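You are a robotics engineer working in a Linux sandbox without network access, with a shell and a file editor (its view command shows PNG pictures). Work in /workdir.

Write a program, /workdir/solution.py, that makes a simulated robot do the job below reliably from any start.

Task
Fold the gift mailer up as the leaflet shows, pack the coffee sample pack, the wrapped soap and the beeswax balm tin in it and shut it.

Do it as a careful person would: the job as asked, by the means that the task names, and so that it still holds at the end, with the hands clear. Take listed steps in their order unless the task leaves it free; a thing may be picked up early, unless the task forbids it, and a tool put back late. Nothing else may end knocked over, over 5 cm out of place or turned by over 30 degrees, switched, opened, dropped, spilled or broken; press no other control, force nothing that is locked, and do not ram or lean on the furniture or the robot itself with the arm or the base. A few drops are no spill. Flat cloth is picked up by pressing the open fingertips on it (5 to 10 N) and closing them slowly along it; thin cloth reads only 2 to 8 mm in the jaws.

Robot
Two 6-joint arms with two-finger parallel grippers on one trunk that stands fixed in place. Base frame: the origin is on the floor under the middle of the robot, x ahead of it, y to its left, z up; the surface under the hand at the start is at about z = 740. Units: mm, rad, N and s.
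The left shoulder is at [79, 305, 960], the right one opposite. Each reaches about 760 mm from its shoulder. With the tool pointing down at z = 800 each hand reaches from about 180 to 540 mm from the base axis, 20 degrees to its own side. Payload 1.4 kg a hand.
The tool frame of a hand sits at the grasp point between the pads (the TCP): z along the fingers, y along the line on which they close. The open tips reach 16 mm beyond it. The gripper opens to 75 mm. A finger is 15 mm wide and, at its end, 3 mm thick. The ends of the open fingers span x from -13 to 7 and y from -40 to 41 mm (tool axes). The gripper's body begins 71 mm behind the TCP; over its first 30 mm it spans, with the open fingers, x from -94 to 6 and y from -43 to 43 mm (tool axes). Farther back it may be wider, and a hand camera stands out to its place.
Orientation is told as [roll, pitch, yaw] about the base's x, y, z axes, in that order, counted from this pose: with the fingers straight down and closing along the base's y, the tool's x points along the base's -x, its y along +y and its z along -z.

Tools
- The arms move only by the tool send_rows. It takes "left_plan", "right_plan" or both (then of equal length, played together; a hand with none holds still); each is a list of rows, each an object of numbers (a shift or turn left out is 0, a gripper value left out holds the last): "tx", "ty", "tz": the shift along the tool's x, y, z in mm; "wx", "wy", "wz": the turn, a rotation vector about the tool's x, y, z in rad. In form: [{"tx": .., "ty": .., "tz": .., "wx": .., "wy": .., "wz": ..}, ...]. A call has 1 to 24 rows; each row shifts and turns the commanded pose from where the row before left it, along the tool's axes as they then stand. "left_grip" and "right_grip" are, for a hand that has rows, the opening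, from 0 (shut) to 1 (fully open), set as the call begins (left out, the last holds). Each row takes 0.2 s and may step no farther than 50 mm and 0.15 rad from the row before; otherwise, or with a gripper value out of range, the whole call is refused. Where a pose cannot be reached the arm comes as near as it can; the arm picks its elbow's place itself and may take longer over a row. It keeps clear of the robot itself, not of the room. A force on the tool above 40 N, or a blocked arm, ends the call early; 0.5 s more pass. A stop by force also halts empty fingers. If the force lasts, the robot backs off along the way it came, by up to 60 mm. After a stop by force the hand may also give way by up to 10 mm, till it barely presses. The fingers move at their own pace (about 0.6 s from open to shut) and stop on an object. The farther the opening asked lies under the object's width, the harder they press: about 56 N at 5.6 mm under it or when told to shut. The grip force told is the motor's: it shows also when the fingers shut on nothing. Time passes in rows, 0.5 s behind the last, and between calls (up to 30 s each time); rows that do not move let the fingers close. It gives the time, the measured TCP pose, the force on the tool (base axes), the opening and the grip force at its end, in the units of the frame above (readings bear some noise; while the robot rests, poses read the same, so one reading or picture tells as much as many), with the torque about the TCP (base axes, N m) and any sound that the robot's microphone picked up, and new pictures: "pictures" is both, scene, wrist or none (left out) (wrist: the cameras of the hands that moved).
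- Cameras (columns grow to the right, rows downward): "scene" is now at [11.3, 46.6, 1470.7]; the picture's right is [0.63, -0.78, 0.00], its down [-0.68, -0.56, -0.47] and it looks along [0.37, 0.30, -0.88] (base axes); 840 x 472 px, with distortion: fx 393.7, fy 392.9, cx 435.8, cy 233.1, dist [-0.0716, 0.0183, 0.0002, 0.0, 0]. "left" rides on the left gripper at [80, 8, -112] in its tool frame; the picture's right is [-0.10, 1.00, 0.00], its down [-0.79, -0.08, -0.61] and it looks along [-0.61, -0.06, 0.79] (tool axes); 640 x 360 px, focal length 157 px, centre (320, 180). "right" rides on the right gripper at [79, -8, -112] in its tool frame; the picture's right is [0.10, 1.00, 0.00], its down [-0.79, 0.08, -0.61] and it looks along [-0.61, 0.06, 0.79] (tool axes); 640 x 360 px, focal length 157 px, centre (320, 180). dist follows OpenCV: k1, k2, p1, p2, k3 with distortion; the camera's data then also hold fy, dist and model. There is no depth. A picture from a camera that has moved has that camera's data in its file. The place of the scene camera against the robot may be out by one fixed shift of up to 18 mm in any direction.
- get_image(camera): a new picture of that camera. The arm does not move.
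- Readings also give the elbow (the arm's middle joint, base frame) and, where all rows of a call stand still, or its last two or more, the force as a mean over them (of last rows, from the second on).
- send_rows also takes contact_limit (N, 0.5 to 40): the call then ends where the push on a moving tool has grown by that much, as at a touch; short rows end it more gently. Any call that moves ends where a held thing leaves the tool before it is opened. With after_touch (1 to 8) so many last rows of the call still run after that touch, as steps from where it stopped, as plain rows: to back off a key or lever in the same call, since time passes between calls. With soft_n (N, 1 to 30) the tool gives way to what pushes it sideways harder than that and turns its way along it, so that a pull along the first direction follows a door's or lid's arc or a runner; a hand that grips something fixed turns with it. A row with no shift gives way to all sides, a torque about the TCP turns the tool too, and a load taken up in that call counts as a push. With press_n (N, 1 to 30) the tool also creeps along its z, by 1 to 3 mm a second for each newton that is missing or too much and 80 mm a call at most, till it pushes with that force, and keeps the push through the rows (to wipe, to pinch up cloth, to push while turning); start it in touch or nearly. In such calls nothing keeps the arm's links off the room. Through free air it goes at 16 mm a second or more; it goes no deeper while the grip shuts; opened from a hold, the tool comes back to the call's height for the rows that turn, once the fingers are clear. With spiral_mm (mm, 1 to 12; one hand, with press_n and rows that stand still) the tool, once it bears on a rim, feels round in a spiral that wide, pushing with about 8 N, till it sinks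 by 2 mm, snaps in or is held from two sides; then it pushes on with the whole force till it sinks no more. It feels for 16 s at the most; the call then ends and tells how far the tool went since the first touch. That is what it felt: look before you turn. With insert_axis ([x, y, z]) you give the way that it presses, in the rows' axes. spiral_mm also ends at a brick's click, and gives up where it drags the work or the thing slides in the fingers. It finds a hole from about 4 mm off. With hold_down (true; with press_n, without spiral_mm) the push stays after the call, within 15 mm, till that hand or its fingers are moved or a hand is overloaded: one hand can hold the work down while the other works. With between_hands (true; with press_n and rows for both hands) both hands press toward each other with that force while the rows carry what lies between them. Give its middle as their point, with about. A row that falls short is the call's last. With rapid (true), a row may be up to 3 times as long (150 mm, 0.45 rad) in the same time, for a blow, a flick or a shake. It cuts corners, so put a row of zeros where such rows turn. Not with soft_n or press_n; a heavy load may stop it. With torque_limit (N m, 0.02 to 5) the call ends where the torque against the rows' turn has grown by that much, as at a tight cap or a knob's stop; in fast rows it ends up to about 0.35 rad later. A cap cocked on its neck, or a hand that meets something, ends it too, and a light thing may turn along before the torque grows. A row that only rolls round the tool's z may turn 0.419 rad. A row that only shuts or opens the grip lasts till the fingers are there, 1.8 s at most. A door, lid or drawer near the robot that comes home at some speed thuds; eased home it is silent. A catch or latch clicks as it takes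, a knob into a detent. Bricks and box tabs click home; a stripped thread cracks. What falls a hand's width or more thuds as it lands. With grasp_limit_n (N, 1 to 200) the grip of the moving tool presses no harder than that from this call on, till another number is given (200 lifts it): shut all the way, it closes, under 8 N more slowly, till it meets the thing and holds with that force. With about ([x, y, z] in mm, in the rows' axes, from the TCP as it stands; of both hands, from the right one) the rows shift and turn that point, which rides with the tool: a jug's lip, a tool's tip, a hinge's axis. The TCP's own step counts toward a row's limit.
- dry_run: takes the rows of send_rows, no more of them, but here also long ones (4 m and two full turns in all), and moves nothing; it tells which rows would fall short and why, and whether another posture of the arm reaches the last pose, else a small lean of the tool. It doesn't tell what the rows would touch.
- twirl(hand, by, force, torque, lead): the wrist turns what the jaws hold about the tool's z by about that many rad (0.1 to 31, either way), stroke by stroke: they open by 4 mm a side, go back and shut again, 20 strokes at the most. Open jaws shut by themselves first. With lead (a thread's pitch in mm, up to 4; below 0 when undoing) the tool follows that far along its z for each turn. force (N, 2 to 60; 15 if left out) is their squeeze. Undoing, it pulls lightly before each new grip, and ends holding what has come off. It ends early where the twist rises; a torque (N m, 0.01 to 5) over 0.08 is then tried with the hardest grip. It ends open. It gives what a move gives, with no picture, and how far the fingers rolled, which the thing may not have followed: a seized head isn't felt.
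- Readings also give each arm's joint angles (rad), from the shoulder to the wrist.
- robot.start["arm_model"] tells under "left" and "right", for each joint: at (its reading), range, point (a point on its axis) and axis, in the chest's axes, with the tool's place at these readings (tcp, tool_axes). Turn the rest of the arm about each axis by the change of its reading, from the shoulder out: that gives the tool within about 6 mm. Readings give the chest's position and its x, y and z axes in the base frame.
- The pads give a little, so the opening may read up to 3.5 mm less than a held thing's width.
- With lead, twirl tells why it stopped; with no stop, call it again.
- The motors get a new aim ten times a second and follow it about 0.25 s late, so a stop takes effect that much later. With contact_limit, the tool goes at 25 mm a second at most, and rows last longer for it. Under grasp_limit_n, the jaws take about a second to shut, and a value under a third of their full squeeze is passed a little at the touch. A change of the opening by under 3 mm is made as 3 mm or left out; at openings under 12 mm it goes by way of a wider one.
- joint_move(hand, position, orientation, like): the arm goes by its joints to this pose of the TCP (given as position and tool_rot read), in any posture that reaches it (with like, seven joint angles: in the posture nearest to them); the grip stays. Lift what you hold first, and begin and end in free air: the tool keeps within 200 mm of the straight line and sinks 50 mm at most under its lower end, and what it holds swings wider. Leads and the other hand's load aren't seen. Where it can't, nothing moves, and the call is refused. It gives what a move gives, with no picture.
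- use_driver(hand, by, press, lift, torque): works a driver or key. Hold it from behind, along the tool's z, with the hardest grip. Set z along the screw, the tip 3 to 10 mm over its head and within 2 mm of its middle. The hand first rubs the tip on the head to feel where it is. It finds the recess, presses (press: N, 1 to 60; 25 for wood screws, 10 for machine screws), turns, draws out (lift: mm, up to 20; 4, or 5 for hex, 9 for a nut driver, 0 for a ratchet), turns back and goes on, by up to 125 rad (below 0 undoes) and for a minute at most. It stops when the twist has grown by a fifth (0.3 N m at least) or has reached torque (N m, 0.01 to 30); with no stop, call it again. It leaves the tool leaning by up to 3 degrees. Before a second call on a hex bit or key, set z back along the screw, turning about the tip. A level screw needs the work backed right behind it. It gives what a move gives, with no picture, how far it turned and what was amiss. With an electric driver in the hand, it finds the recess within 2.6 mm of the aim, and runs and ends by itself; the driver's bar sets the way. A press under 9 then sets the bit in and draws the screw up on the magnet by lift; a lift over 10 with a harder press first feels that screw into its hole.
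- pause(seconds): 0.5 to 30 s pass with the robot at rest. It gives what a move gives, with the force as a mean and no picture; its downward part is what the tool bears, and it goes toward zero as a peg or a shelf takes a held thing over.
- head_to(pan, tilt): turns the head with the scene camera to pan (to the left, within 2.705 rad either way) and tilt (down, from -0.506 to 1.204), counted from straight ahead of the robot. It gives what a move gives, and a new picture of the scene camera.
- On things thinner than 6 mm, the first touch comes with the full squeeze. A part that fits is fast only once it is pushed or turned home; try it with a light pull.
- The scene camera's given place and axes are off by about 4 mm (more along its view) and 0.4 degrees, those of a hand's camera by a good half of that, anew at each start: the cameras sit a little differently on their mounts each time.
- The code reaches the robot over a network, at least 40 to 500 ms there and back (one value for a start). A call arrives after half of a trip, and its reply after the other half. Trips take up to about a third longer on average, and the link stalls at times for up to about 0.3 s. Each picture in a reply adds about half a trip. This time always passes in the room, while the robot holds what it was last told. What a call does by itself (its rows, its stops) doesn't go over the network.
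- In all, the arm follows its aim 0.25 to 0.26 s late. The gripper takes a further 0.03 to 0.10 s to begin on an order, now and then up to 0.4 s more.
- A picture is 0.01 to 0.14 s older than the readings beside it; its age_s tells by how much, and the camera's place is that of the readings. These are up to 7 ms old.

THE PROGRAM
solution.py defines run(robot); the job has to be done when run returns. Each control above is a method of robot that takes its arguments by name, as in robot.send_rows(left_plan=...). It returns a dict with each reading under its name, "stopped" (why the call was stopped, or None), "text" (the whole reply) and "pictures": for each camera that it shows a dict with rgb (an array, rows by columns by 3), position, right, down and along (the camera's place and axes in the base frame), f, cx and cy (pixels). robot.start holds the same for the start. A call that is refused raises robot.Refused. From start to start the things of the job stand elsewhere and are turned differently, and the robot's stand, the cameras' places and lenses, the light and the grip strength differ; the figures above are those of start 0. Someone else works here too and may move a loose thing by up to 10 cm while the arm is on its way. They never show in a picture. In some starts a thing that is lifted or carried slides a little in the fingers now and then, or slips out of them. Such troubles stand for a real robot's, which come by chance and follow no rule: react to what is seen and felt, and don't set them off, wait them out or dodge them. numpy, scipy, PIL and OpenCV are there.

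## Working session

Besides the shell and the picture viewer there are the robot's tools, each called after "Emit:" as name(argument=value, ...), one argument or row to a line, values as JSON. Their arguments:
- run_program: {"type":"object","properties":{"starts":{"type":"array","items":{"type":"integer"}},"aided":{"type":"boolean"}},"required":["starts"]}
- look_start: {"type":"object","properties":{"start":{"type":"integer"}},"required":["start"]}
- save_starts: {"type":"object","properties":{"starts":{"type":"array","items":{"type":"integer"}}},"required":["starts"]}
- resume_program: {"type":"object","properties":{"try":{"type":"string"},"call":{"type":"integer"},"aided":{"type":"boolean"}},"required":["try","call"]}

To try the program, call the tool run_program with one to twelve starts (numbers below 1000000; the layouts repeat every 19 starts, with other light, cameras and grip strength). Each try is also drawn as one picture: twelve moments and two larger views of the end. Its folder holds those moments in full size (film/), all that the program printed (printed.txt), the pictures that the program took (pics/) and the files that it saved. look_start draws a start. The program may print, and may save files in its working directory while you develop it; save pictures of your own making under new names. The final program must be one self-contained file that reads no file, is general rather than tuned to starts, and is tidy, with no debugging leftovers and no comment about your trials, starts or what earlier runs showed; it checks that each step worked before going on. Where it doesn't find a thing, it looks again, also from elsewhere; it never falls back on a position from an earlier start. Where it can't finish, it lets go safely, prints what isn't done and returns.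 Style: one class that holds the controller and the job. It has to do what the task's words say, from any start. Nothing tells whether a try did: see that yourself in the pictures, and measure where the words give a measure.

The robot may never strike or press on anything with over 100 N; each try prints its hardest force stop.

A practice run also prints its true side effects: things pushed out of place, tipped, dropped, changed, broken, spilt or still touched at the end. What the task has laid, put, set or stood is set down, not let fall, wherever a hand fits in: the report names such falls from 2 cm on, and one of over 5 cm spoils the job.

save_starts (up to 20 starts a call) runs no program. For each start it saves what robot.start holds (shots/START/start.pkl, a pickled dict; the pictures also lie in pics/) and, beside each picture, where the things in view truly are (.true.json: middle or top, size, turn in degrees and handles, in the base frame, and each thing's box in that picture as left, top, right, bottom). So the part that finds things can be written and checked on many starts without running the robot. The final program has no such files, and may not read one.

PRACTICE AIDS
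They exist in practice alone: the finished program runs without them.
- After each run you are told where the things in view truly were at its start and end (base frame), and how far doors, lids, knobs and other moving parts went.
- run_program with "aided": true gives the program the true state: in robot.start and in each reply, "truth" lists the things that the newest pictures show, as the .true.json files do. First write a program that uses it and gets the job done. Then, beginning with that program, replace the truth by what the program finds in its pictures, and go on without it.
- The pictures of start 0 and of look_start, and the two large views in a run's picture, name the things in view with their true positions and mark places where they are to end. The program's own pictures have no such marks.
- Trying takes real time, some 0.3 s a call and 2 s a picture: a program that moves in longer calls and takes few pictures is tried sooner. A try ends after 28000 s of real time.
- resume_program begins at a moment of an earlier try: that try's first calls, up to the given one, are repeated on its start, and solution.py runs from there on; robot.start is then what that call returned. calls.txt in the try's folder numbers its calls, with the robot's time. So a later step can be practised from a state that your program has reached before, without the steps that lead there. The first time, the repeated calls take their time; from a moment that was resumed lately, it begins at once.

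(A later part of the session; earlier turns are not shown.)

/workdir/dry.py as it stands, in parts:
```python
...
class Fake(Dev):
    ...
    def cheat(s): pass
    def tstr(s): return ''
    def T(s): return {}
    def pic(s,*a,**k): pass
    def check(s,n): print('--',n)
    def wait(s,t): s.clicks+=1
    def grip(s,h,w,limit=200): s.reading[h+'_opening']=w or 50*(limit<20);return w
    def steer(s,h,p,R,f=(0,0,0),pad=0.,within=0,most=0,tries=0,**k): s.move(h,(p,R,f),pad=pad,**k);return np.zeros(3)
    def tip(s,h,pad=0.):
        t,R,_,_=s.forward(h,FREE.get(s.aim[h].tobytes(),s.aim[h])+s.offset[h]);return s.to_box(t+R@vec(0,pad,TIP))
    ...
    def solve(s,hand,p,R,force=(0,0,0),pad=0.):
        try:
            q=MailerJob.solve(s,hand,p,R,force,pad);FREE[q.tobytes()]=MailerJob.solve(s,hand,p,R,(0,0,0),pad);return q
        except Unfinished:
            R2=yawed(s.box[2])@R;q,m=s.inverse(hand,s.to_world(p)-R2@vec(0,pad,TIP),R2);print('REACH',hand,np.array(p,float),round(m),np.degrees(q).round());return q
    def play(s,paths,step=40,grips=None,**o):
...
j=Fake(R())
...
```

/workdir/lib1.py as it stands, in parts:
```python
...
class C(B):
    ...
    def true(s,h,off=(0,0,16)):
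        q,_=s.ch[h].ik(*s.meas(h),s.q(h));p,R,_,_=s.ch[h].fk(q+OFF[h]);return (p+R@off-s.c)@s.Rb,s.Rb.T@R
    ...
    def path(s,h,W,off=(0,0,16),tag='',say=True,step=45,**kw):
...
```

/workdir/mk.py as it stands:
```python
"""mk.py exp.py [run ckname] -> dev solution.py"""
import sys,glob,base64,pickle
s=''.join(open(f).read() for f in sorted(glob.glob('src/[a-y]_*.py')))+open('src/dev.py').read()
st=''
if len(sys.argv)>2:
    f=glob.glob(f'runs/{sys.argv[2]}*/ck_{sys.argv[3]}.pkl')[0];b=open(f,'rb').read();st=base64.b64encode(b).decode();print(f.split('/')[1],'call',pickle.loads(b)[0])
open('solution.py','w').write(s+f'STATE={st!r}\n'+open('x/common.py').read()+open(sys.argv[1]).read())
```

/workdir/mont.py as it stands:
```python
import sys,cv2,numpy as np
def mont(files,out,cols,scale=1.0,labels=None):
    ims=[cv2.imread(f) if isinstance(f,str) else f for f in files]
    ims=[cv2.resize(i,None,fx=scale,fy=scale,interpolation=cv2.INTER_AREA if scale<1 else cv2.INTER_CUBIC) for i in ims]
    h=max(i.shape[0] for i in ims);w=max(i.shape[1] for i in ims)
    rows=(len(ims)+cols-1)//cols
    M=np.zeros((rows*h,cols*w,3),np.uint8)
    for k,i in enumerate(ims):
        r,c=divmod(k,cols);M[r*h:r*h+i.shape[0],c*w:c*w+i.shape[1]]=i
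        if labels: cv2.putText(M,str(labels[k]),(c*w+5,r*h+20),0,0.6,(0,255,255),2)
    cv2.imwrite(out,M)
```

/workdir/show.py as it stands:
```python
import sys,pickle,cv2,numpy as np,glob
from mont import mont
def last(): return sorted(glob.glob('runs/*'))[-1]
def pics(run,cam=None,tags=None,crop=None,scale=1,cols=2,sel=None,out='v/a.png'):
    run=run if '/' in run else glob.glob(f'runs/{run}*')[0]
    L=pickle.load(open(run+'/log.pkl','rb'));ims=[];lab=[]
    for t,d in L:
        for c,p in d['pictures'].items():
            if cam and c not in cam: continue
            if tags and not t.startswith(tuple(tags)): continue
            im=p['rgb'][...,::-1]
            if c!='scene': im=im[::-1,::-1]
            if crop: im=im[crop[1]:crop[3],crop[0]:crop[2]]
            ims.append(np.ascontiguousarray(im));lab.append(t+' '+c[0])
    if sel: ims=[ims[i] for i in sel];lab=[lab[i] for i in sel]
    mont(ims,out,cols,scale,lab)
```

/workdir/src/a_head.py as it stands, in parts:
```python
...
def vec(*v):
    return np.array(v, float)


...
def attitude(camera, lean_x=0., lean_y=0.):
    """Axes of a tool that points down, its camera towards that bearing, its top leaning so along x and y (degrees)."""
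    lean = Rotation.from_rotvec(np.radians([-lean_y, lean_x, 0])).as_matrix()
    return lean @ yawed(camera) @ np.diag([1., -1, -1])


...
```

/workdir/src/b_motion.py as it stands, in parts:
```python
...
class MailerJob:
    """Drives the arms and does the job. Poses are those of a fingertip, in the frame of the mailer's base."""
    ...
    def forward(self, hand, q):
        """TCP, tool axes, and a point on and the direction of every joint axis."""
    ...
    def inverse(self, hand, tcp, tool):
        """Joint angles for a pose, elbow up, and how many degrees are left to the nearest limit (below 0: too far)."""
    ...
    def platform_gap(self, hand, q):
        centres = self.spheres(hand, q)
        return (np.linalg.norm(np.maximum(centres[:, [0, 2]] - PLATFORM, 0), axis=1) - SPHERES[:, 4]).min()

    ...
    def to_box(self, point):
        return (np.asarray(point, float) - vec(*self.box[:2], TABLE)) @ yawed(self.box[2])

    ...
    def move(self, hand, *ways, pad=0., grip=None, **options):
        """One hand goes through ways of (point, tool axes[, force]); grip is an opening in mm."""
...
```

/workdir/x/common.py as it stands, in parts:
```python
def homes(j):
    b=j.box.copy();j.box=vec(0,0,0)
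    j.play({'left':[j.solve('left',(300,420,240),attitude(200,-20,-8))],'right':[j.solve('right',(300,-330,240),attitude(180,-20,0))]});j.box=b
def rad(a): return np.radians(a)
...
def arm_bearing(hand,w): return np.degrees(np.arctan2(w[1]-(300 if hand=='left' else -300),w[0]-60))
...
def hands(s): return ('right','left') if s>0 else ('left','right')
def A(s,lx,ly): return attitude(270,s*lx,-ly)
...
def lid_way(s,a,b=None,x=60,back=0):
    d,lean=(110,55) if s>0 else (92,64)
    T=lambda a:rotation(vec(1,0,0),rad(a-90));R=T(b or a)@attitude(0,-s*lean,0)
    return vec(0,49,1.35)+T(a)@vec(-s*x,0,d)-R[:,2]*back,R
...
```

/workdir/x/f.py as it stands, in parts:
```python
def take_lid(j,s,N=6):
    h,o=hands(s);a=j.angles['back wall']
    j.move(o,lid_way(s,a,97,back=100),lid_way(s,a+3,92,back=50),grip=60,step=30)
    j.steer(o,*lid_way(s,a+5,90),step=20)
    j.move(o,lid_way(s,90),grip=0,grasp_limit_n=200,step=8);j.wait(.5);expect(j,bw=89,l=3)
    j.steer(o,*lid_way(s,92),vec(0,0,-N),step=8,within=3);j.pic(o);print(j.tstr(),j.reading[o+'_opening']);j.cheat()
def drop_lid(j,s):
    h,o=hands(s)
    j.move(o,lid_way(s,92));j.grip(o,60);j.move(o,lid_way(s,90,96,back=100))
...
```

View /workdir/v/a.png

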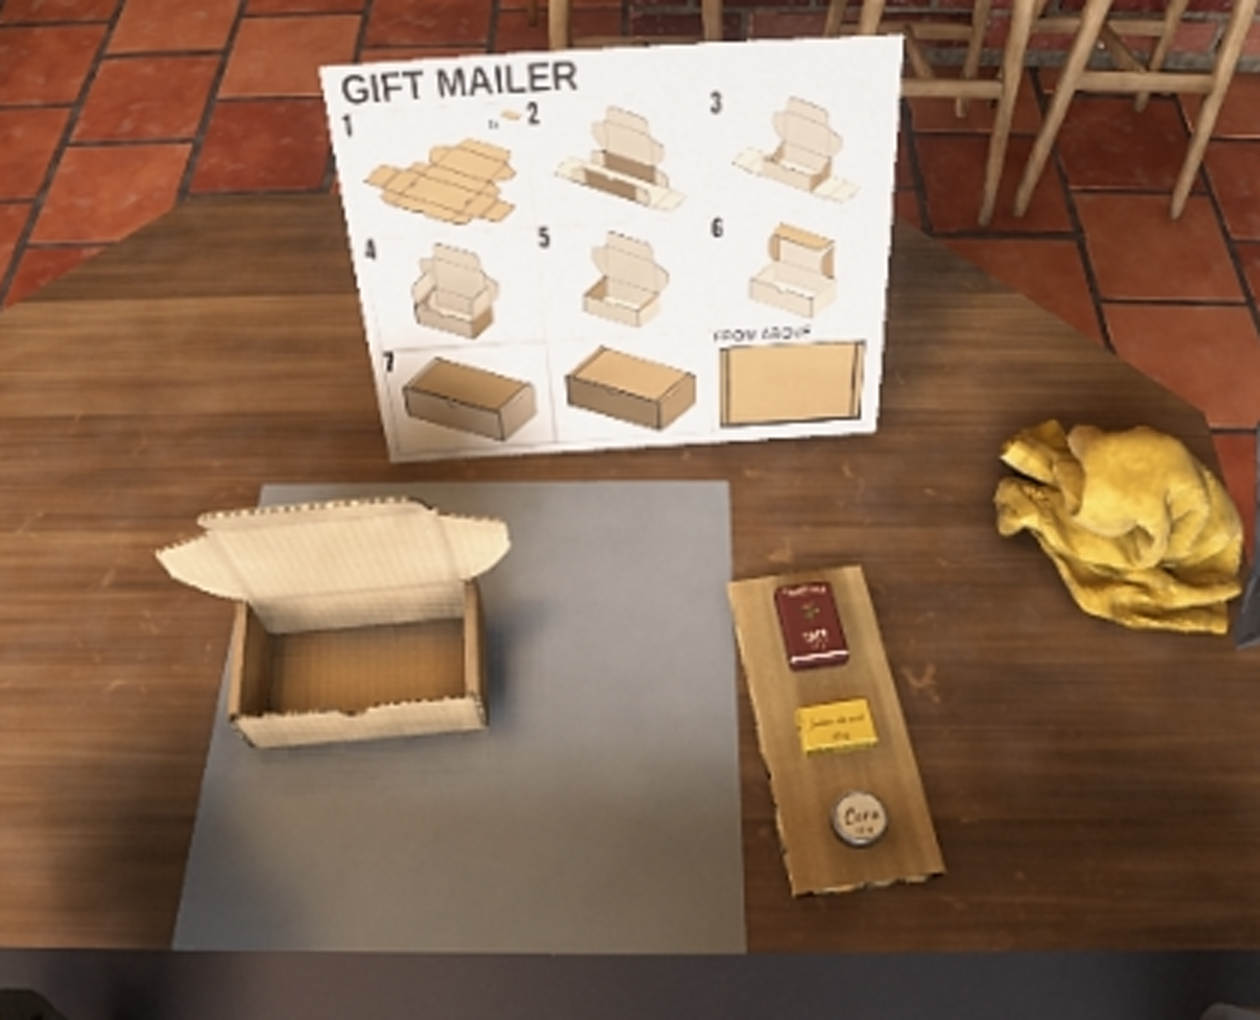

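```bash
cd /workdir && cat dv.py | head -50; python - <<'E'
import json,glob
for n in range(19):
    T={}
    for f in glob.glob(f'shots/{n}/pics/*.true.json'):
        d=json.load(open(f));d=d if isinstance(d,list) else d.get('things',d)
        for t in d: T[t['name']]=t
    print(n,*[f"{k.split()[-1]} {T[k]['centre'][0]:.0f},{T[k]['centre'][1]:.0f},{T[k]['yaw']:.0f} {T[k]['size'][:2] if n<2 else ''}|" for k in('goods board','coffee sample pack','wrapped soap','beeswax balm tin') if k in T])
E
```

```text
"""offline design helpers"""
import sys;sys.path.insert(0,'/workdir/src')
from a_head import *
from L import Chain,MODEL,balls,GUARD
from mont import mont
np.set_printoptions(precision=1,suppress=True,linewidth=200)
CH={h:Chain(MODEL[h]) for h in MODEL}
def handpts(op):
    P=[];lab=[]
    for s in (1,-1):
        for d in list(np.arange(0,60,4))+[60,66,73,80,87]:
            w=4+.9*d if d<=50 else min(94,49+(d-50)*3);t=3+.3*d if d<60 else 28
            for x in np.linspace(6,-w,int(w/6)+2):
                for y in (0,t): P.append((x,s*(op/2+y),16-d));lab.append(0 if d<14 else 1)
    for x in np.linspace(6,-94,11):
        for y in np.linspace(-43,43,9):
            for z in(-71,-86,-101): P.append((x,y,z));lab.append(2)
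    for a in np.arange(0,6.28,.4):
        for z in range(-101,-200,-12): P.append((-44+35*np.cos(a),35*np.sin(a),z));lab.append(2)
    for x in(62,80,98):
        for y in(-22,0,22):
            for z in(-100,-118,-136): P.append((x,y,z));lab.append(3)
    for x in range(10,62,8): P.append((x,0,-122));lab.append(3)
    return np.array(P),np.array(lab)
def polydist(P2,poly):
    a=np.array(poly,float);b=np.roll(a,-1,0);d=b-a
    t=np.clip(((P2[:,None]-a)*d).sum(2)/(d*d).sum(1),0,1);D=np.linalg.norm(P2[:,None]-a-t[...,None]*d,axis=2).min(1)
    y=P2[:,1:2];cr=((a[:,1]>y)!=(b[:,1]>y))&(P2[:,:1]<a[:,0]+(y-a[:,1])*d[:,0]/np.where(d[:,1]==0,1,d[:,1]))
    return np.where(cr.sum(1)%2==1,0,D)
def world(tip,R,op,off): 
    P,l=handpts(op);return np.array(tip)+(P-off)@R.T,l
def clear(tip,R,op,ang,off=(0,0,16),lim=8):
    W,l=world(tip,R,op,off);out={}
    for n,(Rr,t) in panel_frames(ang).items():
        Q=(W-t)@Rr;d=np.hypot(polydist(Q[:,:2],PANELS[n][3]),Q[:,2]-1.35)-1.35;d[l==0]+=0
        i=d.argmin()
        if d[i]<lim: out[n]=(round(d[i]),'tip finger body cam'.split()[l[i]])
    z=W[l>1,2].min()
    if z<30: out['low']=round(z)
    return out
def ikq(h,box,tip,R,off=(0,0,16)):
    Rb=yawed(box[2]);R=Rb@R;p=vec(box[0],box[1],740)+Rb@np.array(tip,float)-R@np.array(off,float)
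    az=np.arctan2(p[1]-(300 if h=='left' else -300),p[0]-60)*(-1 if h=='left' else 1)
    q,e=CH[h].ik(p,R,vec(az,.6,1.4,.9,1.57,0),80);m=np.minimum(q-CH[h].rng[:,0],CH[h].rng[:,1]-q)
    return q,e,np.degrees(m.min()),m.argmin()+1
def gapq(ql,qr):
    a=balls(CH['left'],ql);b=balls(CH['right'],qr);return (np.linalg.norm(a[:,None]-b,axis=2)-GUARD[:,4]-GUARD[:,4][:,None]).min()
def view(ang,hands,title='',sc=.8):
    ims=[]
    for ax,(u,v) in enumerate((((1,0,0),(0,1,0)),((1,0,0),(0,0,1)),((0,1,0),(0,0,1)))):
0 pack 448,-82,-168 [45.0, 70.0]| soap 430,3,-168 [54.0, 36.0]| tin 414,74,-168 [40.0, 40.0]|
1 pack 460,-103,-82 [45.0, 70.0]| soap 374,-114,-82 [54.0, 36.0]| tin 302,-124,-82 [40.0, 40.0]|
2 board 400,-187,-2 | pack 403,-112,-2 | soap 400,-199,-2 | tin 398,-272,-2 |
3 pack 562,-87,-76 | soap 477,-108,-76 | tin 407,-126,-76 |
4 board 319,-158,-178 | pack 321,-233,-178 | soap 318,-146,-178 | tin 316,-73,-178 |
5 board 443,-237,-87 | pack 518,-233,-87 | soap 431,-237,-87 | tin 358,-241,-87 |
6 pack 626,-140,-88 | soap 539,-143,-88 | tin 466,-146,-88 |
7 pack 616,-164,-118 | soap 539,-123,-118 | tin 475,-89,-118 |
8 pack 405,-133,83 | soap 491,-144,83 | tin 563,-153,83 |
9 board 400,-173,-117 | pack 467,-207,-117 | soap 390,-167,-117 | tin 325,-134,-117 |
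10 pack 421,-87,103 | soap 506,-68,103 | tin 577,-52,103 |
11 pack 495,-70,128 | soap 563,-17,128 | tin 621,28,128 |
12 pack 513,-255,-101 | soap 428,-239,-101 | tin 356,-225,-101 |
13 board 382,-285,91 | pack 307,-287,91 | soap 394,-285,91 | tin 467,-283,91 |
14 pack 441,-227,-120 | soap 365,-183,-120 | tin 302,-147,-120 |
15 board 383,-190,-83 | pack 457,-180,-83 | soap 371,-191,-83 | tin 298,-200,-83 |
16 board 404,-210,-86 | pack 479,-204,-86 | soap 392,-211,-86 | tin 319,-217,-86 |
17 board 363,-139,-81 | pack 437,-128,-81 | soap 351,-141,-81 | tin 279,-152,-81 |
18 board 314,-66,152 | pack 279,-133,152 | soap 319,-56,152 | tin 353,9,152 |
```

```bash
cd /workdir && cp x/f.py x/sides.py && cat > x/pack.py <<'E'
def shift(j,goal,s=1):
    h,o=hands(s);take_lid(j,s);b0=j.box.copy();path=[];P,R=lid_way(s,91)
    for f in np.linspace(0,1,6):
        j.box=b0+f*(np.array(goal)-b0);path.append(j.solve(o,P+[0,0,4],R))
    j.play({o:path},step=25);j.steer(o,P,R);drop_lid(j,s);homes(j);j.pic();j.cheat()
def pack(j,name,width,along,slot,lean_in,h='right',lean=28):
    t=j.T()[name];p=j.to_box(t['centre']);b=t['yaw']+along
    want=arm_bearing(h,t['centre'])+180;b=want if along==999 else want+(b-want+90)%180-90;b-=j.box[2]
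    R=attitude(b,lean*np.cos(rad(b)),lean*np.sin(rad(b)));P=vec(p[0],p[1],15)+3*vec(np.cos(rad(b)),np.sin(rad(b)),0)*0
    j.move(h,(P+[0,0,110],R),grip=min(75,width+22));j.pic(h,'pick');j.steer(h,P+[0,0,25],R,step=20);j.steer(h,P,R,step=10)
    w=j.grip(h,0,7);j.wait(.6);print(name,j.reading[h+'_opening'],j.reading[h+'_grip_force']);w=j.reading[h+'_opening']
    R2=A(1,lean_in,lean);Q=vec(*slot,10.5+width/2*np.sin(rad(abs(lean_in))))
    j.move(h,(P+[0,0,75],R),step=20);j.move(h,(Q+[0,-8,75],R2),step=25);j.pic(h,'over');j.steer(h,Q+[0,0,55],R2)
    j.steer(h,Q+[0,0,2],R2,step=10,most=1.5);j.grip(h,w+7);j.pic(h,'set')
    j.move(h,(Q-R2[:,2]*8+[0,0,10],R2),(Q-R2[:,2]*30+[0,0,50],R2),(Q+[0,-50,140],R2),step=15);homes(j);j.pic();j.cheat()
    print(j.tstr(),*[(n[:5],j.to_box(t['centre']).round(),t['yaw']-round(j.box[2]),t['tilt']) for n,t in j.T().items() if n.split()[-1] in('pack','soap','tin')])
'''
E
sed -i '$d' x/pack.py
cat x/sides.py x/pack.py > x/g.py; cat >> x/g.py <<'E'
def main(j):
    j.cheat();shift(j,(400,110,-78));j.check('P')
    pack(j,'coffee sample pack',45,90,(-45,2),10);pack(j,'wrapped soap',36,0,(49,2),-10);pack(j,'beeswax balm tin',40,999,(4,0),0);j.check('packed')
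E
sed -i "s/    def T(s): return {}/    def T(s): return {n:dict(centre=c,yaw=-81,tilt=0) for n,c in (('coffee sample pack',(437,-128,756)),('wrapped soap',(351,-141,756)),('beeswax balm tin',(279,-152,756)))}/; s/s.reading\[h+'_opening'\]=w or 50\*(limit<20)/s.reading[h+'_opening']=w or 42*(limit<20)/" dry.py
python mk.py x/g.py 066 sides && CLEAR=3 python dry.py
```

```text
066_start17 call 253
HIT ['left'] [array([-73.,  49., 121.])] (-1, 'lid:finger', 0, np.float64(0.0))
HIT ['left'] [array([-73.,  45., 121.])] (-1, 'left lid wing:finger', 0, np.float64(0.0))
HIT ['left'] [array([-73.,  47., 125.])] (-1, 'left lid wing:finger', 3, np.float64(1.0))
HIT ['left'] [array([-73.,  47., 121.])] (-1, 'left lid wing:finger', 0, np.float64(0.0))
HIT ['left'] [array([-73.,  45., 121.])] (-1, 'lid:finger', 0, np.float64(0.0))
-- P
HIT ['right'] [array([-42., -14., 103.])] (-1, 'tuck flap:finger', 0, np.float64(0.5))
HIT ['right'] [array([-42.,  -6.,  83.])] (-1, 'tuck flap:finger', 0, np.float64(0.0))
HIT ['right'] [array([-42.,  -6.,  30.])] (-1, 'left lid wing:finger', 0, np.float64(0.7))
HIT ['right'] [array([-42., -56., 168.])] (-1, 'lid:finger', 0, np.float64(0.0))
HIT ['right'] [array([ 46., -14., 103.])] (-1, 'tuck flap:finger', 0, np.float64(0.8))
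HIT ['right'] [array([46., -6., 83.])] (-1, 'tuck flap:finger', 0, np.float64(0.0))
HIT ['right'] [array([46., -6., 30.])] (-9, 'tuck flap:arm', 0, np.float64(1.0))
HIT ['right'] [array([ 46., -56., 168.])] (-9, 'tuck flap:arm', 0, np.float64(0.0))
GUARD ['right'] [array([ 231.1, -172.8,   40. ])] arm 426 platform -1
GUARD ['right'] [array([ 231.1, -172.8,   15. ])] arm 449 platform -1
GUARD ['right'] [array([ 231.1, -172.8,   90. ])] arm 434 platform -1
HIT ['right'] [array([  4., -16., 100.])] (-1, 'tuck flap:finger', 0, np.float64(0.9))
HIT ['right'] [array([ 4., -8., 80.])] (-1, 'tuck flap:finger', 0, np.float64(0.0))
HIT ['right'] [array([ 4., -8., 27.])] (-1, 'lid:finger', 0, np.float64(0.3))
HIT ['right'] [array([  4., -58., 165.])] (-1, 'lid:finger', 1, np.float64(0.2))
-- packed
```

```bash
cd /workdir && python - <<'E'
s=open('x/pack.py').read()
s=s[:s.index('def pack')]+'''def room(j,h,P,R):
    try: q=j.solve(h,P,R)
    except Unfinished: return -1
    return min(j.platform_gap(h,q)-15,j.inverse(h,*j.forward(h,q)[:2])[1])
def pack(j,name,width,along,slot,lean_in,h='right',lean=36):
    t=j.T()[name];p=j.to_box(t['centre']);b=t['yaw']+along-j.box[2];P=vec(p[0],p[1],15)
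    att=lambda b:attitude(b,lean*np.cos(rad(b)),lean*np.sin(rad(b)))
    R=att(max(b+np.arange(0,360,15 if along==999 else 180),key=lambda b:min(room(j,h,P+[0,0,z],att(b)) for z in(0,110))))
    j.move(h,(P+[0,0,110],R),grip=min(75,width+22));j.pic(h,'pick');j.steer(h,P+[0,0,25],R,step=20);j.steer(h,P,R,step=10)
    w=j.grip(h,0,7);j.wait(.6);print(name,j.reading[h+'_opening'],j.reading[h+'_grip_force']);w=j.reading[h+'_opening']
    R2=A(1,lean_in,lean);Q=vec(*slot,10.5+width/2*np.sin(rad(abs(lean_in))))
    j.move(h,(P+[0,0,75],R),step=20);j.move(h,(Q+[0,-50,70],R2),step=25);j.pic(h,'over');j.steer(h,Q+[0,-6,60],R2,step=15)
    j.steer(h,Q+[0,0,2],R2,step=10,most=1.5);j.grip(h,w+7);j.pic(h,'set')
    j.move(h,(Q-R2[:,2]*30,R2),(Q-R2[:,2]*130,R2),step=15);homes(j);j.pic();j.cheat()
    print(j.tstr(),*[(n[:5],j.to_box(t['centre']).round(),t['yaw']-round(j.box[2]),t['tilt']) for n,t in j.T().items() if n.split()[-1] in('pack','soap','tin')])
'''
open('x/pack.py','w').write(s)
E
cat x/sides.py x/pack.py > x/g.py; cat >> x/g.py <<'E'
def main(j):
    j.cheat();shift(j,(400,110,-78));j.check('P')
    pack(j,'coffee sample pack',45,90,(-45,3),10);pack(j,'wrapped soap',36,0,(49,3),-10);pack(j,'beeswax balm tin',40,999,(4,2),0);j.check('packed')
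E
python mk.py x/g.py 066 sides && CLEAR=3 python dry.py | tail -n +6
```

```text
066_start17 call 253
-- P
REACH right [240.5 -13.3  15. ] -51 [  22.   76.   35.  104.   82. -169.]
REACH right [240.5 -13.3 125. ] -51 [  22.   75.   14.  127.   82. -169.]
HIT ['right'] [array([-42., -56.,  97.])] (0, 'tuck flap:finger', 0, np.float64(0.5))
HIT ['right'] [array([-42., -12.,  87.])] (-1, 'tuck flap:finger', 0, np.float64(1.0))
HIT ['right'] [array([-42.,  -6.,  29.])] (-1, 'tuck flap:finger', 0, np.float64(0.0))
HIT ['right'] [array([-21., -82., 130.])] (2, 'left inner wall:finger', 0, np.float64(0.0))
REACH right [ 235.3 -100.1   15. ] -8 [ 39.  41. 102.  57. 120. 126.]
REACH right [ 235.3 -100.1  125. ] -8 [ 39.  29.  94.  77. 120. 126.]
HIT ['right'] [array([ 46., -12.,  86.])] (-1, 'tuck flap:finger', 0, np.float64(1.0))
HIT ['right'] [array([46., -6., 28.])] (-1, 'tuck flap:finger', 0, np.float64(0.0))
REACH right [ 231.1 -172.8   15. ] -5 [  20.   29.  124.   46.   59. -123.]
REACH right [ 231.1 -172.8  125. ] -5 [  20.   14.  115.   70.   59. -123.]
REACH right [ 231.1 -172.8   15. ] -19 [  22.   34.  117.   54.   64. -137.]
REACH right [ 231.1 -172.8  125. ] -19 [  22.   19.  109.   77.   64. -137.]
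REACH right [ 231.1 -172.8   15. ] -31 [  25.   37.  112.   61.   69. -149.]
REACH right [ 231.1 -172.8  125. ] -31 [  25.   23.  104.   83.   69. -149.]
REACH right [ 231.1 -172.8   15. ] -42 [  28.   39.  108.   66.   76. -160.]
REACH right [ 231.1 -172.8  125. ] -42 [  28.   26.  100.   87.   76. -160.]
REACH right [ 231.1 -172.8   15. ] -52 [  31.   41.  106.   69.   83. -170.]
REACH right [ 231.1 -172.8  125. ] -52 [  31.   28.   98.   89.   83. -170.]
REACH right [ 231.1 -172.8   15. ] -61 [  34.   41.  105.   70.   90. -179.]
REACH right [ 231.1 -172.8  125. ] -61 [  34.   28.   97.   90.   90. -179.]
REACH right [ 231.1 -172.8   15. ] -53 [ 37.  41. 106.  69.  96. 171.]
REACH right [ 231.1 -172.8  125. ] -53 [ 37.  28.  98.  90.  96. 171.]
REACH right [ 231.1 -172.8   15. ] -43 [ 40.  39. 108.  66. 103. 161.]
REACH right [ 231.1 -172.8  125. ] -43 [ 40.  26. 100.  87. 103. 161.]
REACH right [ 231.1 -172.8   15. ] -32 [ 43.  37. 112.  62. 110. 150.]
REACH right [ 231.1 -172.8  125. ] -32 [ 43.  24. 103.  84. 110. 150.]
REACH right [ 231.1 -172.8   15. ] -21 [ 46.  34. 117.  56. 116. 139.]
REACH right [ 231.1 -172.8  125. ] -21 [ 46.  20. 108.  78. 116. 139.]
REACH right [ 231.1 -172.8   15. ] -7 [ 48.  30. 123.  47. 121. 125.]
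REACH right [ 231.1 -172.8  125. ] -7 [ 48.  15. 114.  71. 121. 125.]
HIT ['right'] [array([  4., -13.,  83.])] (-1, 'tuck flap:finger', 0, np.float64(1.0))
HIT ['right'] [array([ 4., -7., 25.])] (-1, 'tuck flap:finger', 0, np.float64(0.0))
-- packed
```

```bash
cd /workdir && python - <<'E'
s=open('x/pack.py').read()
s=s.replace("j.move(h,(Q+[0,-50,70],R2),step=25);j.pic(h,'over');j.steer(h,Q+[0,-6,60],R2,step=15)","R3=A(1,lean_in,46);j.move(h,(Q+[0,-60,75],R3),step=25);j.pic(h,'over');j.steer(h,Q+[0,-6,62],R3,step=15);j.move(h,(Q+[0,-2,25],A(1,lean_in,40)),step=15)")
s=s.replace("j.move(h,(Q-R2[:,2]*30,R2),(Q-R2[:,2]*130,R2),step=15)","j.move(h,(Q+[0,-6,25],R2),(Q+[0,-25,65],R3),(Q+[0,-80,120],R3),step=15)")
s=s.replace("    try: q=j.solve(h,P,R)","    try: q=MailerJob.solve(j,h,P,R)")
open('x/pack.py','w').write(s)
E
cat x/sides.py x/pack.py > x/g.py; cat >> x/g.py <<'E'
def main(j):
    j.cheat();shift(j,(400,110,-78));j.check('P')
    pack(j,'coffee sample pack',45,90,(-45,3),10);pack(j,'wrapped soap',36,0,(49,3),-10);pack(j,'beeswax balm tin',40,999,(4,2),0);j.check('packed')
E
python mk.py x/g.py 066 sides && CLEAR=5 python dry.py | tail -n +6
```

```text
066_start17 call 253
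-- P
HIT ['right'] [array([-42.,  -6.,  29.])] (3, 'lid:finger', 0, np.float64(1.0))
HIT ['right'] [array([-43., -88., 145.])] (2, 'left inner wall:finger', 0, np.float64(0.0))
GUARD ['right'] [array([-45. , -77. , 134.4])] arm 167 platform 15
HIT ['right'] [array([46., -6., 28.])] (3, 'lid:finger', 0, np.float64(1.0))
HIT ['right'] [array([ 46., -88., 145.])] (3, 'lid:finger', 0, np.float64(0.0))
-- packed
```

Emit:
resume_program(
  try="066_start17",
  call=253,
  aided=true,
)

```text
start 17: the program ran to its end; ended at 646 s after 83 calls; force stops 0; side effects: none; picture: runs/067_start17/film.png
truly, at the start (base frame, mm): gift mailer middle [367.0, 133.0, 741.0], turned -81.0 degrees; coffee sample pack middle [437.0, -128.0, 756.0], turned -81.0 degrees; gift mailer inside top [371.0, 134.0, 743.0], turned -81.0 degrees; wrapped soap middle [351.0, -141.0, 756.0], turned -81.0 degrees; beeswax balm tin middle [279.0, -152.0, 756.0], turned -81.0 degrees; goods board middle [363.0, -139.0, 744.0], turned -81.0 degrees; gift mailer front wall middle [293.0, 122.0, 741.0], turned to 0.0 degrees (shut 90.0, open 0.0); gift mailer right inner wall middle [393.0, -39.0, 741.0], turned to 0.0 degrees (shut 90.0, open 0.0); gift mailer right front ear middle [310.0, 17.0, 741.0], turned to -0.0 degrees (shut 90.0, open 0.0); gift mailer right wall top middle [389.0, -10.0, 741.0], turned to -0.0 degrees (shut 90.0, open 0.0); gift mailer left front ear middle [278.0, 227.0, 741.0], turned to -0.0 degrees (shut 90.0, open 0.0); gift mailer right outer wall middle [384.0, 19.0, 741.0], turned to -0.0 degrees (shut 90.0, open 0.0); gift mailer left outer wall middle [349.0, 247.0, 741.0], turned to -0.0 degrees (shut 90.0, open 0.0); gift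 mailer left wall top middle [345.0, 276.0, 741.0], turned to -0.0 degrees (shut 90.0, open 0.0); gift mailer back wall middle [442.0, 144.0, 741.0], turned to -0.0 degrees (shut 90.0, open 0.0); gift mailer right back ear middle [456.0, 39.0, 741.0], turned to 0.0 degrees (shut 90.0, open 0.0)
truly, at the end (base frame, mm): gift mailer middle [399.0, 110.0, 741.0], turned -78.0 degrees; coffee sample pack middle [392.0, 157.0, 751.0], turned -75.0 degrees; gift mailer inside top [403.0, 111.0, 743.0], turned -78.0 degrees; wrapped soap middle [352.0, -145.0, 756.0], turned -86.0 degrees; beeswax balm tin middle [323.0, 124.0, 760.0], turned 60.0 degrees; gift mailer left lid wing middle [426.0, 213.0, 842.0], turned to -0.0 degrees (shut 90.0, open 0.0); gift mailer left wall top middle [382.0, 193.0, 795.0], turned to 81.5 degrees (shut 90.0, open 0.0); goods board middle [363.0, -139.0, 744.0], turned -81.0 degrees; gift mailer left outer wall middle [381.0, 196.0, 768.0], turned to 89.5 degrees (shut 90.0, open 0.0); gift mailer left inner wall middle [382.0, 189.0, 770.0], turned to 97.6 degrees (shut 90.0, open 0.0); yellow t-shirt middle [537.0, -385.0, 773.0], its own corners (two of the hem, then the upper outer ends) [[540.0, -451.0, 741.0], [542.0, -395.0, 741.0], [635.0, -357.0, 741.0], [459.0, -443.0, 746.0]], the middle of its top edge [543.0, -303.0, 742.0], 20% lying open; gift mailer tuck flap middle [433.0, 117.0, 910.0], turned to 25.2 degrees (shut 90.0, open 0.0); gift mailer lid middle [445.0, 119.0, 842.0], turned to 1.1 degrees (shut 90.0, open 0.0); gift mailer front wall middle [351.0, 100.0, 768.0], turned to 89.4 degrees (shut 90.0, open 0.0); gift mailer back wall middle [447.0, 120.0, 768.0], turned to 90.6 degrees (shut 90.0, open 0.0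); checked napkin middle [527.0, 671.0, 765.0], its own corners [[496.0, 674.0, 741.0], [556.0, 598.0, 745.0], [602.0, 674.0, 779.0], [438.0, 703.0, 742.0]], 20% lying open
truly, parts that move: gift mailer front wall turns from 90 (shut) to 0 (open) degrees: 0 at the start, 0 to 89.4 on the way, 89.4 at the end; gift mailer right inner wall turns from 90 (shut) to 0 (open) degrees: 0 at the start, 0 to 109.3 on the way, 95.1 at the end; gift mailer right front ear turns from 90 (shut) to 0 (open) degrees: -0 at the start, -0 to 90 on the way, 89.4 at the end; gift mailer right wall top turns from 90 (shut) to 0 (open) degrees: -0 at the start, -0.1 to 99.4 on the way, 84.1 at the end; gift mailer left front ear turns from 90 (shut) to 0 (open) degrees: -0 at the start, -0 to 89.5 on the way, 89.4 at the end; gift mailer right outer wall turns from 90 (shut) to 0 (open) degrees: -0 at the start, -0 to 90.5 on the way, 89.5 at the end; gift mailer left outer wall turns from 90 (shut) to 0 (open) degrees: -0 at the start, -0 to 90 on the way, 89.5 at the end; gift mailer left wall top turns from 90 (shut) to 0 (open) degrees: -0 at the start, -0 to 90.8 on the way, 81.5 at the end
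 steer [-60.   39.  110.9] err [-1.1 -0.5  0.4]
 steer [-60.   45.2 111.3] err [0.4 0.1 2.3]
box 400,211,-84 fw=89 bw=90 l=2 tf=25 low=90 lwt=82 liw=98 rbe=89 rwt=84 2.2
 steer [-60.   47.1 111.3] err [0.3 0.8 1.1]
checkpoint P 269 box 399,110,-78 fw=89 bw=91 tf=25 low=90 lwt=82 liw=98
 steer [240.7 -11.5  40. ] err [-1.2  0.7  0.3]
 steer [240.7 -11.5  15. ] err [-0.5  0.3  0.2]
coffee sample pack 44.3 5.9
 steer [-45.   -3.   76.4] err [ 0.5 -0.4 -0.2]
 steer [-45.    3.   16.4] err [ 0.3 -0.2 -0.9]
box 399,110,-78 fw=89 bw=91 tf=25 low=90 lwt=82 liw=98 ('coffe', array([-47.,   3.,  11.]), 3.0, 0) ('wrapp', array([236., -98.,  16.]), -3.0, 0) ('beesw', array([ 232., -171.,   16.]), -3.0, 0)
 steer [235.8 -98.3  40. ] err [-0.4 -0.2  0.5]
 steer [235.8 -98.3  15. ] err [-0.3  0.  -0.6]
wrapped soap 35.6 7.3
!! ['stopped in row 1 (right hand): the held thing left the tool; the commanded pose is now the measured one']
 steer [49.  -3.  75.6] err [ 0.3 -1.1  0.1]
 steer [49.   3.  15.6] err [-0.2  0.8  0.5]
box 399,110,-78 fw=89 bw=91 tf=25 low=90 lwt=82 liw=98 ('coffe', array([-47.,   3.,  11.]), 3.0, 0) ('wrapp', array([240., -98.,  16.]), -8.0, 0) ('beesw', array([ 232., -171.,   16.]), -3.0, 0)
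 steer [ 231.8 -171.    40. ] err [-0.8  0.3 -0.8]
 steer [ 231.8 -171.    15. ] err [ 0.2  0.4 -1.4]
beeswax balm tin 38.2 7.0
!! ['stopped in row 13 (right hand): the held thing left the tool; the commanded pose is now the measured one']
 steer [ 4.  -4.  72.5] err [ 0.1 -0.1 -1.5]
 steer [ 4.   2.  12.5] err [-0.8  0.2 -0.9]
box 399,110,-78 fw=89 bw=91 tf=25 low=90 lwt=82 liw=98 ('coffe', array([-48.,   3.,  11.]), 3.0, 0) ('wrapp', array([240., -98.,  16.]), -8.0, 0) ('beesw', array([-29., -72.,  20.]), 138.0, 102)
checkpoint packed 336 box 399,110,-78 fw=89 bw=91 tf=25 low=90 lwt=82 liw=98
```

```bash
cd /workdir && cat runs/067_start17/calls.txt | sed -n 290,336p | cut -c1-150; python - <<'E'
from show import *
pics('067',['right'],tags=['pick','over','set'],crop=(160,0,480,260),scale=1.3,cols=3)
E
```

```text
290 569.2 s send_rows
291 573.4 s send_rows
292 573.6 s get_image
293 577.4 s send_rows
294 577.7 s get_image
295 579.5 s send_rows
296 580.5 s send_rows
297 581.9 s send_rows
298 582.8 s send_rows
299 585.8 s send_rows
300 587.1 s pause
301 588.8 s send_rows
302 590.8 s send_rows
303 594.5 s send_rows
304 594.8 s get_image
305 596.4 s send_rows
306 597.4 s send_rows
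307 598.8 s send_rows
308 600.1 s send_rows
309 601.0 s send_rows
310 602.0 s send_rows
311 603.5 s send_rows
312 603.7 s get_image
313 606.8 s send_rows
314 610.2 s send_rows
315 610.4 s get_image
316 614.0 s send_rows
317 614.3 s get_image
318 616.1 s send_rows
319 617.5 s send_rows
320 620.9 s send_rows
321 622.3 s pause
322 623.8 s send_rows
323 627.7 s send_rows
324 629.0 s send_rows
325 629.3 s get_image
326 631.1 s send_rows
327 632.2 s send_rows
328 633.6 s send_rows
329 634.9 s send_rows
330 635.9 s send_rows
331 636.9 s send_rows
332 638.6 s send_rows
333 638.9 s get_image
334 641.9 s send_rows
335 645.7 s send_rows
336 646.0 s get_image
```

View /workdir/v/a.png

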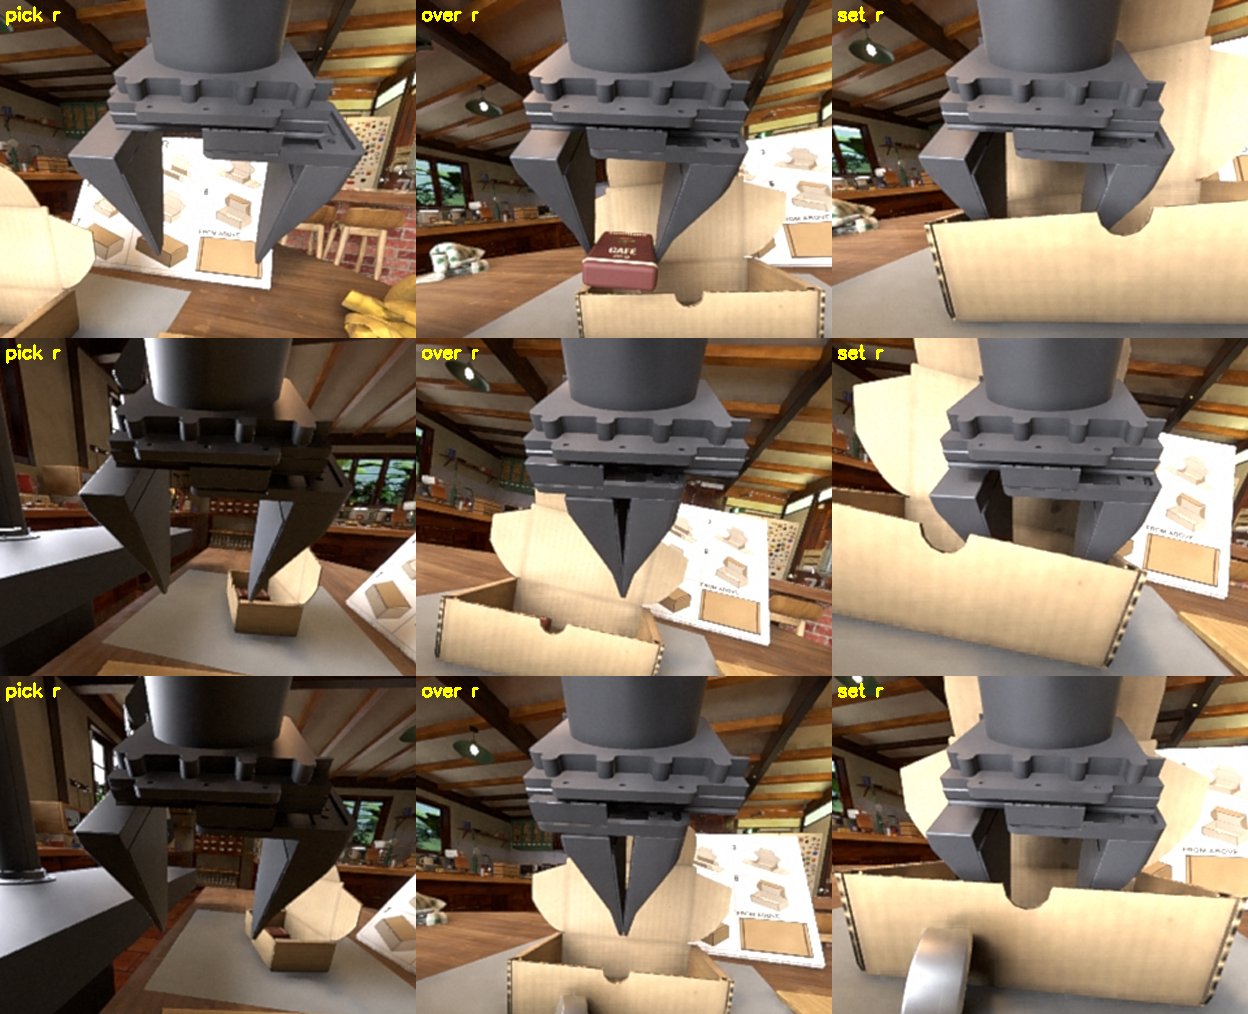

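```bash
cd /workdir
python - <<'E'
s=open('x/pack.py').read()
s=s.replace("j.steer(h,P,R,step=10)\n    w=j.grip(h,0,7)","j.steer(h,P,R,step=10)\n    j.move(h,(P-[0,0,8],R),(P-[0,0,8],R,(0,0,-4)),step=6);z=j.tip(h)[2];print('touch',j.tip(h)-P,z);P[2]=z+up;j.move(h,(P+[0,0,3],R));j.steer(h,P,R,within=1)\n    w=j.grip(h,0,N)")
s=s.replace("h='right',lean=36):","h='right',lean=36,N=20,up=2):").replace("Q=vec(*slot,10.5+","Q=vec(*slot,7+up+(up>2)*3+")
s=s.replace("j.move(h,(P+[0,0,75],R),step=20);","j.move(h,(P+[0,0,20],R),step=10);j.pic(h,'up');j.move(h,(P+[0,0,75],R),step=20);")
open('x/pack.py','w').write(s)
E
cat x/sides.py x/pack.py > x/g.py; cat >> x/g.py <<'E'
def main(j):
    j.pic();j.cheat()
    pack(j,'coffee sample pack',45,90,(-44,6),9,N=25);pack(j,'wrapped soap',36,0,(49,8),-9,N=25);pack(j,'beeswax balm tin',40,999,(4,-2),0,N=25,up=4);j.check('packed')
E
python mk.py x/g.py 067 P && CLEAR=3 python dry.py
```

```text
067_start17 call 269
HIT ['right'] [array([-42.,  -3.,  27.])] (0, 'lid:finger', 0, np.float64(1.0))
HIT ['right'] [array([-42., -86., 143.])] (0, 'lid:finger', 0, np.float64(0.0))
GUARD ['right'] [array([-44. , -74. , 132.5])] arm 164 platform 15
HIT ['right'] [array([47., -1., 27.])] (-1, 'lid:finger', 0, np.float64(1.0))
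HIT ['right'] [array([ 47., -83., 143.])] (-1, 'lid:finger', 0, np.float64(0.0))
-- packed
```

Emit:
resume_program(
  try="067_start17",
  call=269,
  aided=true,
)

```text
start 17: the program ran to its end; ended at 663 s after 88 calls; force stops 0; side effects: none; picture: runs/068_start17/film.png
truly, at the start (base frame, mm): gift mailer middle [367.0, 133.0, 741.0], turned -81.0 degrees; coffee sample pack middle [437.0, -128.0, 756.0], turned -81.0 degrees; gift mailer inside top [371.0, 134.0, 743.0], turned -81.0 degrees; wrapped soap middle [351.0, -141.0, 756.0], turned -81.0 degrees; beeswax balm tin middle [279.0, -152.0, 756.0], turned -81.0 degrees; goods board middle [363.0, -139.0, 744.0], turned -81.0 degrees; gift mailer front wall middle [293.0, 122.0, 741.0], turned to 0.0 degrees (shut 90.0, open 0.0); gift mailer right inner wall middle [393.0, -39.0, 741.0], turned to 0.0 degrees (shut 90.0, open 0.0); gift mailer right front ear middle [310.0, 17.0, 741.0], turned to -0.0 degrees (shut 90.0, open 0.0); gift mailer right wall top middle [389.0, -10.0, 741.0], turned to -0.0 degrees (shut 90.0, open 0.0); gift mailer left front ear middle [278.0, 227.0, 741.0], turned to -0.0 degrees (shut 90.0, open 0.0); gift mailer right outer wall middle [384.0, 19.0, 741.0], turned to -0.0 degrees (shut 90.0, open 0.0); gift mailer left outer wall middle [349.0, 247.0, 741.0], turned to -0.0 degrees (shut 90.0, open 0.0); gift mailer left wall top middle [345.0, 276.0, 741.0], turned to -0.0 degrees (shut 90.0, open 0.0); gift mailer back wall middle [442.0, 144.0, 741.0], turned to -0.0 degrees (shut 90.0, open 0.0); gift mailer right back ear middle [456.0, 39.0, 741.0], turned to 0.0 degrees (shut 90.0, open 0.0)
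truly, at the end (base frame, mm): gift mailer middle [399.0, 110.0, 741.0], turned -78.0 degrees; coffee sample pack middle [393.0, 158.0, 751.0], turned -77.0 degrees; gift mailer inside top [403.0, 110.0, 743.0], turned -78.0 degrees; wrapped soap middle [415.0, 62.0, 751.0], turned -168.0 degrees; beeswax balm tin middle [397.0, 106.0, 751.0], turned -163.0 degrees; gift mailer left lid wing middle [425.0, 213.0, 842.0], turned to -0.0 degrees (shut 90.0, open 0.0); gift mailer left wall top middle [382.0, 193.0, 795.0], turned to 81.5 degrees (shut 90.0, open 0.0); goods board middle [363.0, -139.0, 744.0], turned -81.0 degrees; gift mailer left outer wall middle [381.0, 196.0, 768.0], turned to 89.5 degrees (shut 90.0, open 0.0); gift mailer left inner wall middle [382.0, 189.0, 770.0], turned to 97.6 degrees (shut 90.0, open 0.0); yellow t-shirt middle [537.0, -385.0, 773.0], its own corners (two of the hem, then the upper outer ends) [[540.0, -451.0, 741.0], [542.0, -395.0, 741.0], [635.0, -357.0, 741.0], [459.0, -443.0, 746.0]], the middle of its top edge [543.0, -303.0, 742.0], 20% lying open; gift mailer tuck flap middle [433.0, 117.0, 910.0], turned to 25.2 degrees (shut 90.0, open 0.0); gift mailer lid middle [445.0, 119.0, 842.0], turned to 1.1 degrees (shut 90.0, open 0.0); gift mailer front wall middle [351.0, 100.0, 768.0], turned to 89.4 degrees (shut 90.0, open 0.0); gift mailer back wall middle [447.0, 120.0, 768.0], turned to 90.6 degrees (shut 90.0, open 0.0); checked napkin middle [527.0, 671.0, 765.0], its own corners [[496.0, 674.0, 741.0], [556.0, 598.0, 745.0], [602.0, 674.0, 779.0], [438.0, 703.0, 742.0]], 20% lying open
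truly, parts that move: gift mailer front wall turns from 90 (shut) to 0 (open) degrees: 0 at the start, 0 to 89.4 on the way, 89.4 at the end; gift mailer right inner wall turns from 90 (shut) to 0 (open) degrees: 0 at the start, 0 to 95.1 on the way, 95.1 at the end; gift mailer right front ear turns from 90 (shut) to 0 (open) degrees: -0 at the start, -0 to -0 on the way, -0 at the end; gift mailer right wall top turns from 90 (shut) to 0 (open) degrees: -0 at the start, -0 to 84.1 on the way, 84.1 at the end; gift mailer left front ear turns from 90 (shut) to 0 (open) degrees: -0 at the start, -0 to -0 on the way, -0 at the end; gift mailer right outer wall turns from 90 (shut) to 0 (open) degrees: -0 at the start, -0 to 89.5 on the way, 89.5 at the end; gift mailer left outer wall turns from 90 (shut) to 0 (open) degrees: -0 at the start, -0 to 89.5 on the way, 89.5 at the end; gift mailer left wall top turns from 90 (shut) to 0 (open) degrees: -0 at the start, -0 to 81.5 on the way, 81.5 at the end
 steer [240.7 -11.5  40. ] err [ 1.2 -0.4  0.3]
 steer [240.7 -11.5  15. ] err [-0.5  0.7  0.7]
touch [ 2.1 -1.8 -7.7] 7.316991062671946
 steer [240.7 -11.5   9.3] err [ 0.4 -0.9 -1.2]
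coffee sample pack 43.6 20.7
 steer [-44.    0.   74.5] err [ 0.7 -0.2 -0.7]
 steer [-44.    6.   14.5] err [-0.2 -0.4  1.1]
box 399,110,-78 fw=89 bw=91 tf=25 low=90 lwt=82 liw=98 ('coffe', array([-44.,   3.,  11.]), 3.0, 0) ('wrapp', array([236., -98.,  16.]), -3.0, 0) ('beesw', array([ 232., -171.,   16.]), -3.0, 0)
 steer [235.8 -98.3  40. ] err [-0.4  1.2 -0.1]
 steer [235.8 -98.3  15. ] err [-0.7 -0.2  0.4]
touch [ 2.4 -1.  -8.1] 6.940557991013634
 steer [235.8 -98.3   8.9] err [-0.2  1.   0.4]
wrapped soap 35.3 21.8
 steer [49.   2.  73.8] err [ 0.5 -0.9 -0.2]
 steer [49.   8.  13.8] err [-0.3  0.2 -0.6]
box 399,110,-78 fw=89 bw=91 tf=25 low=90 lwt=82 liw=98 ('coffe', array([-44.,   3.,  11.]), 3.0, 0) ('wrapp', array([50.,  6., 11.]), -90.0, 0) ('beesw', array([ 232., -171.,   16.]), -3.0, 0)
 steer [ 231.8 -171.    40. ] err [-2.1  1.  -0.2]
 steer [ 231.8 -171.    15. ] err [-1.3  0.6 -0.8]
touch [ 3.1 -2.  -7.3] 7.679436714643316
 steer [ 231.8 -171.    11.7] err [-0.4 -0.2  0.4]
beeswax balm tin 38.5 23.4
 steer [ 4. -8. 76.] err [ 0.  -1.   0.6]
 steer [ 4. -2. 16.] err [-0.2 -0.3  0.1]
box 399,110,-78 fw=89 bw=91 tf=25 low=90 lwt=82 liw=98 ('coffe', array([-48.,   4.,  11.]), 1.0, 0) ('wrapp', array([50.,  6., 11.]), -90.0, 0) ('beesw', array([ 3., -3., 11.]), -85.0, 0)
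checkpoint packed 357 box 399,110,-78 fw=89 bw=91 tf=25 low=90 lwt=82 liw=98
```

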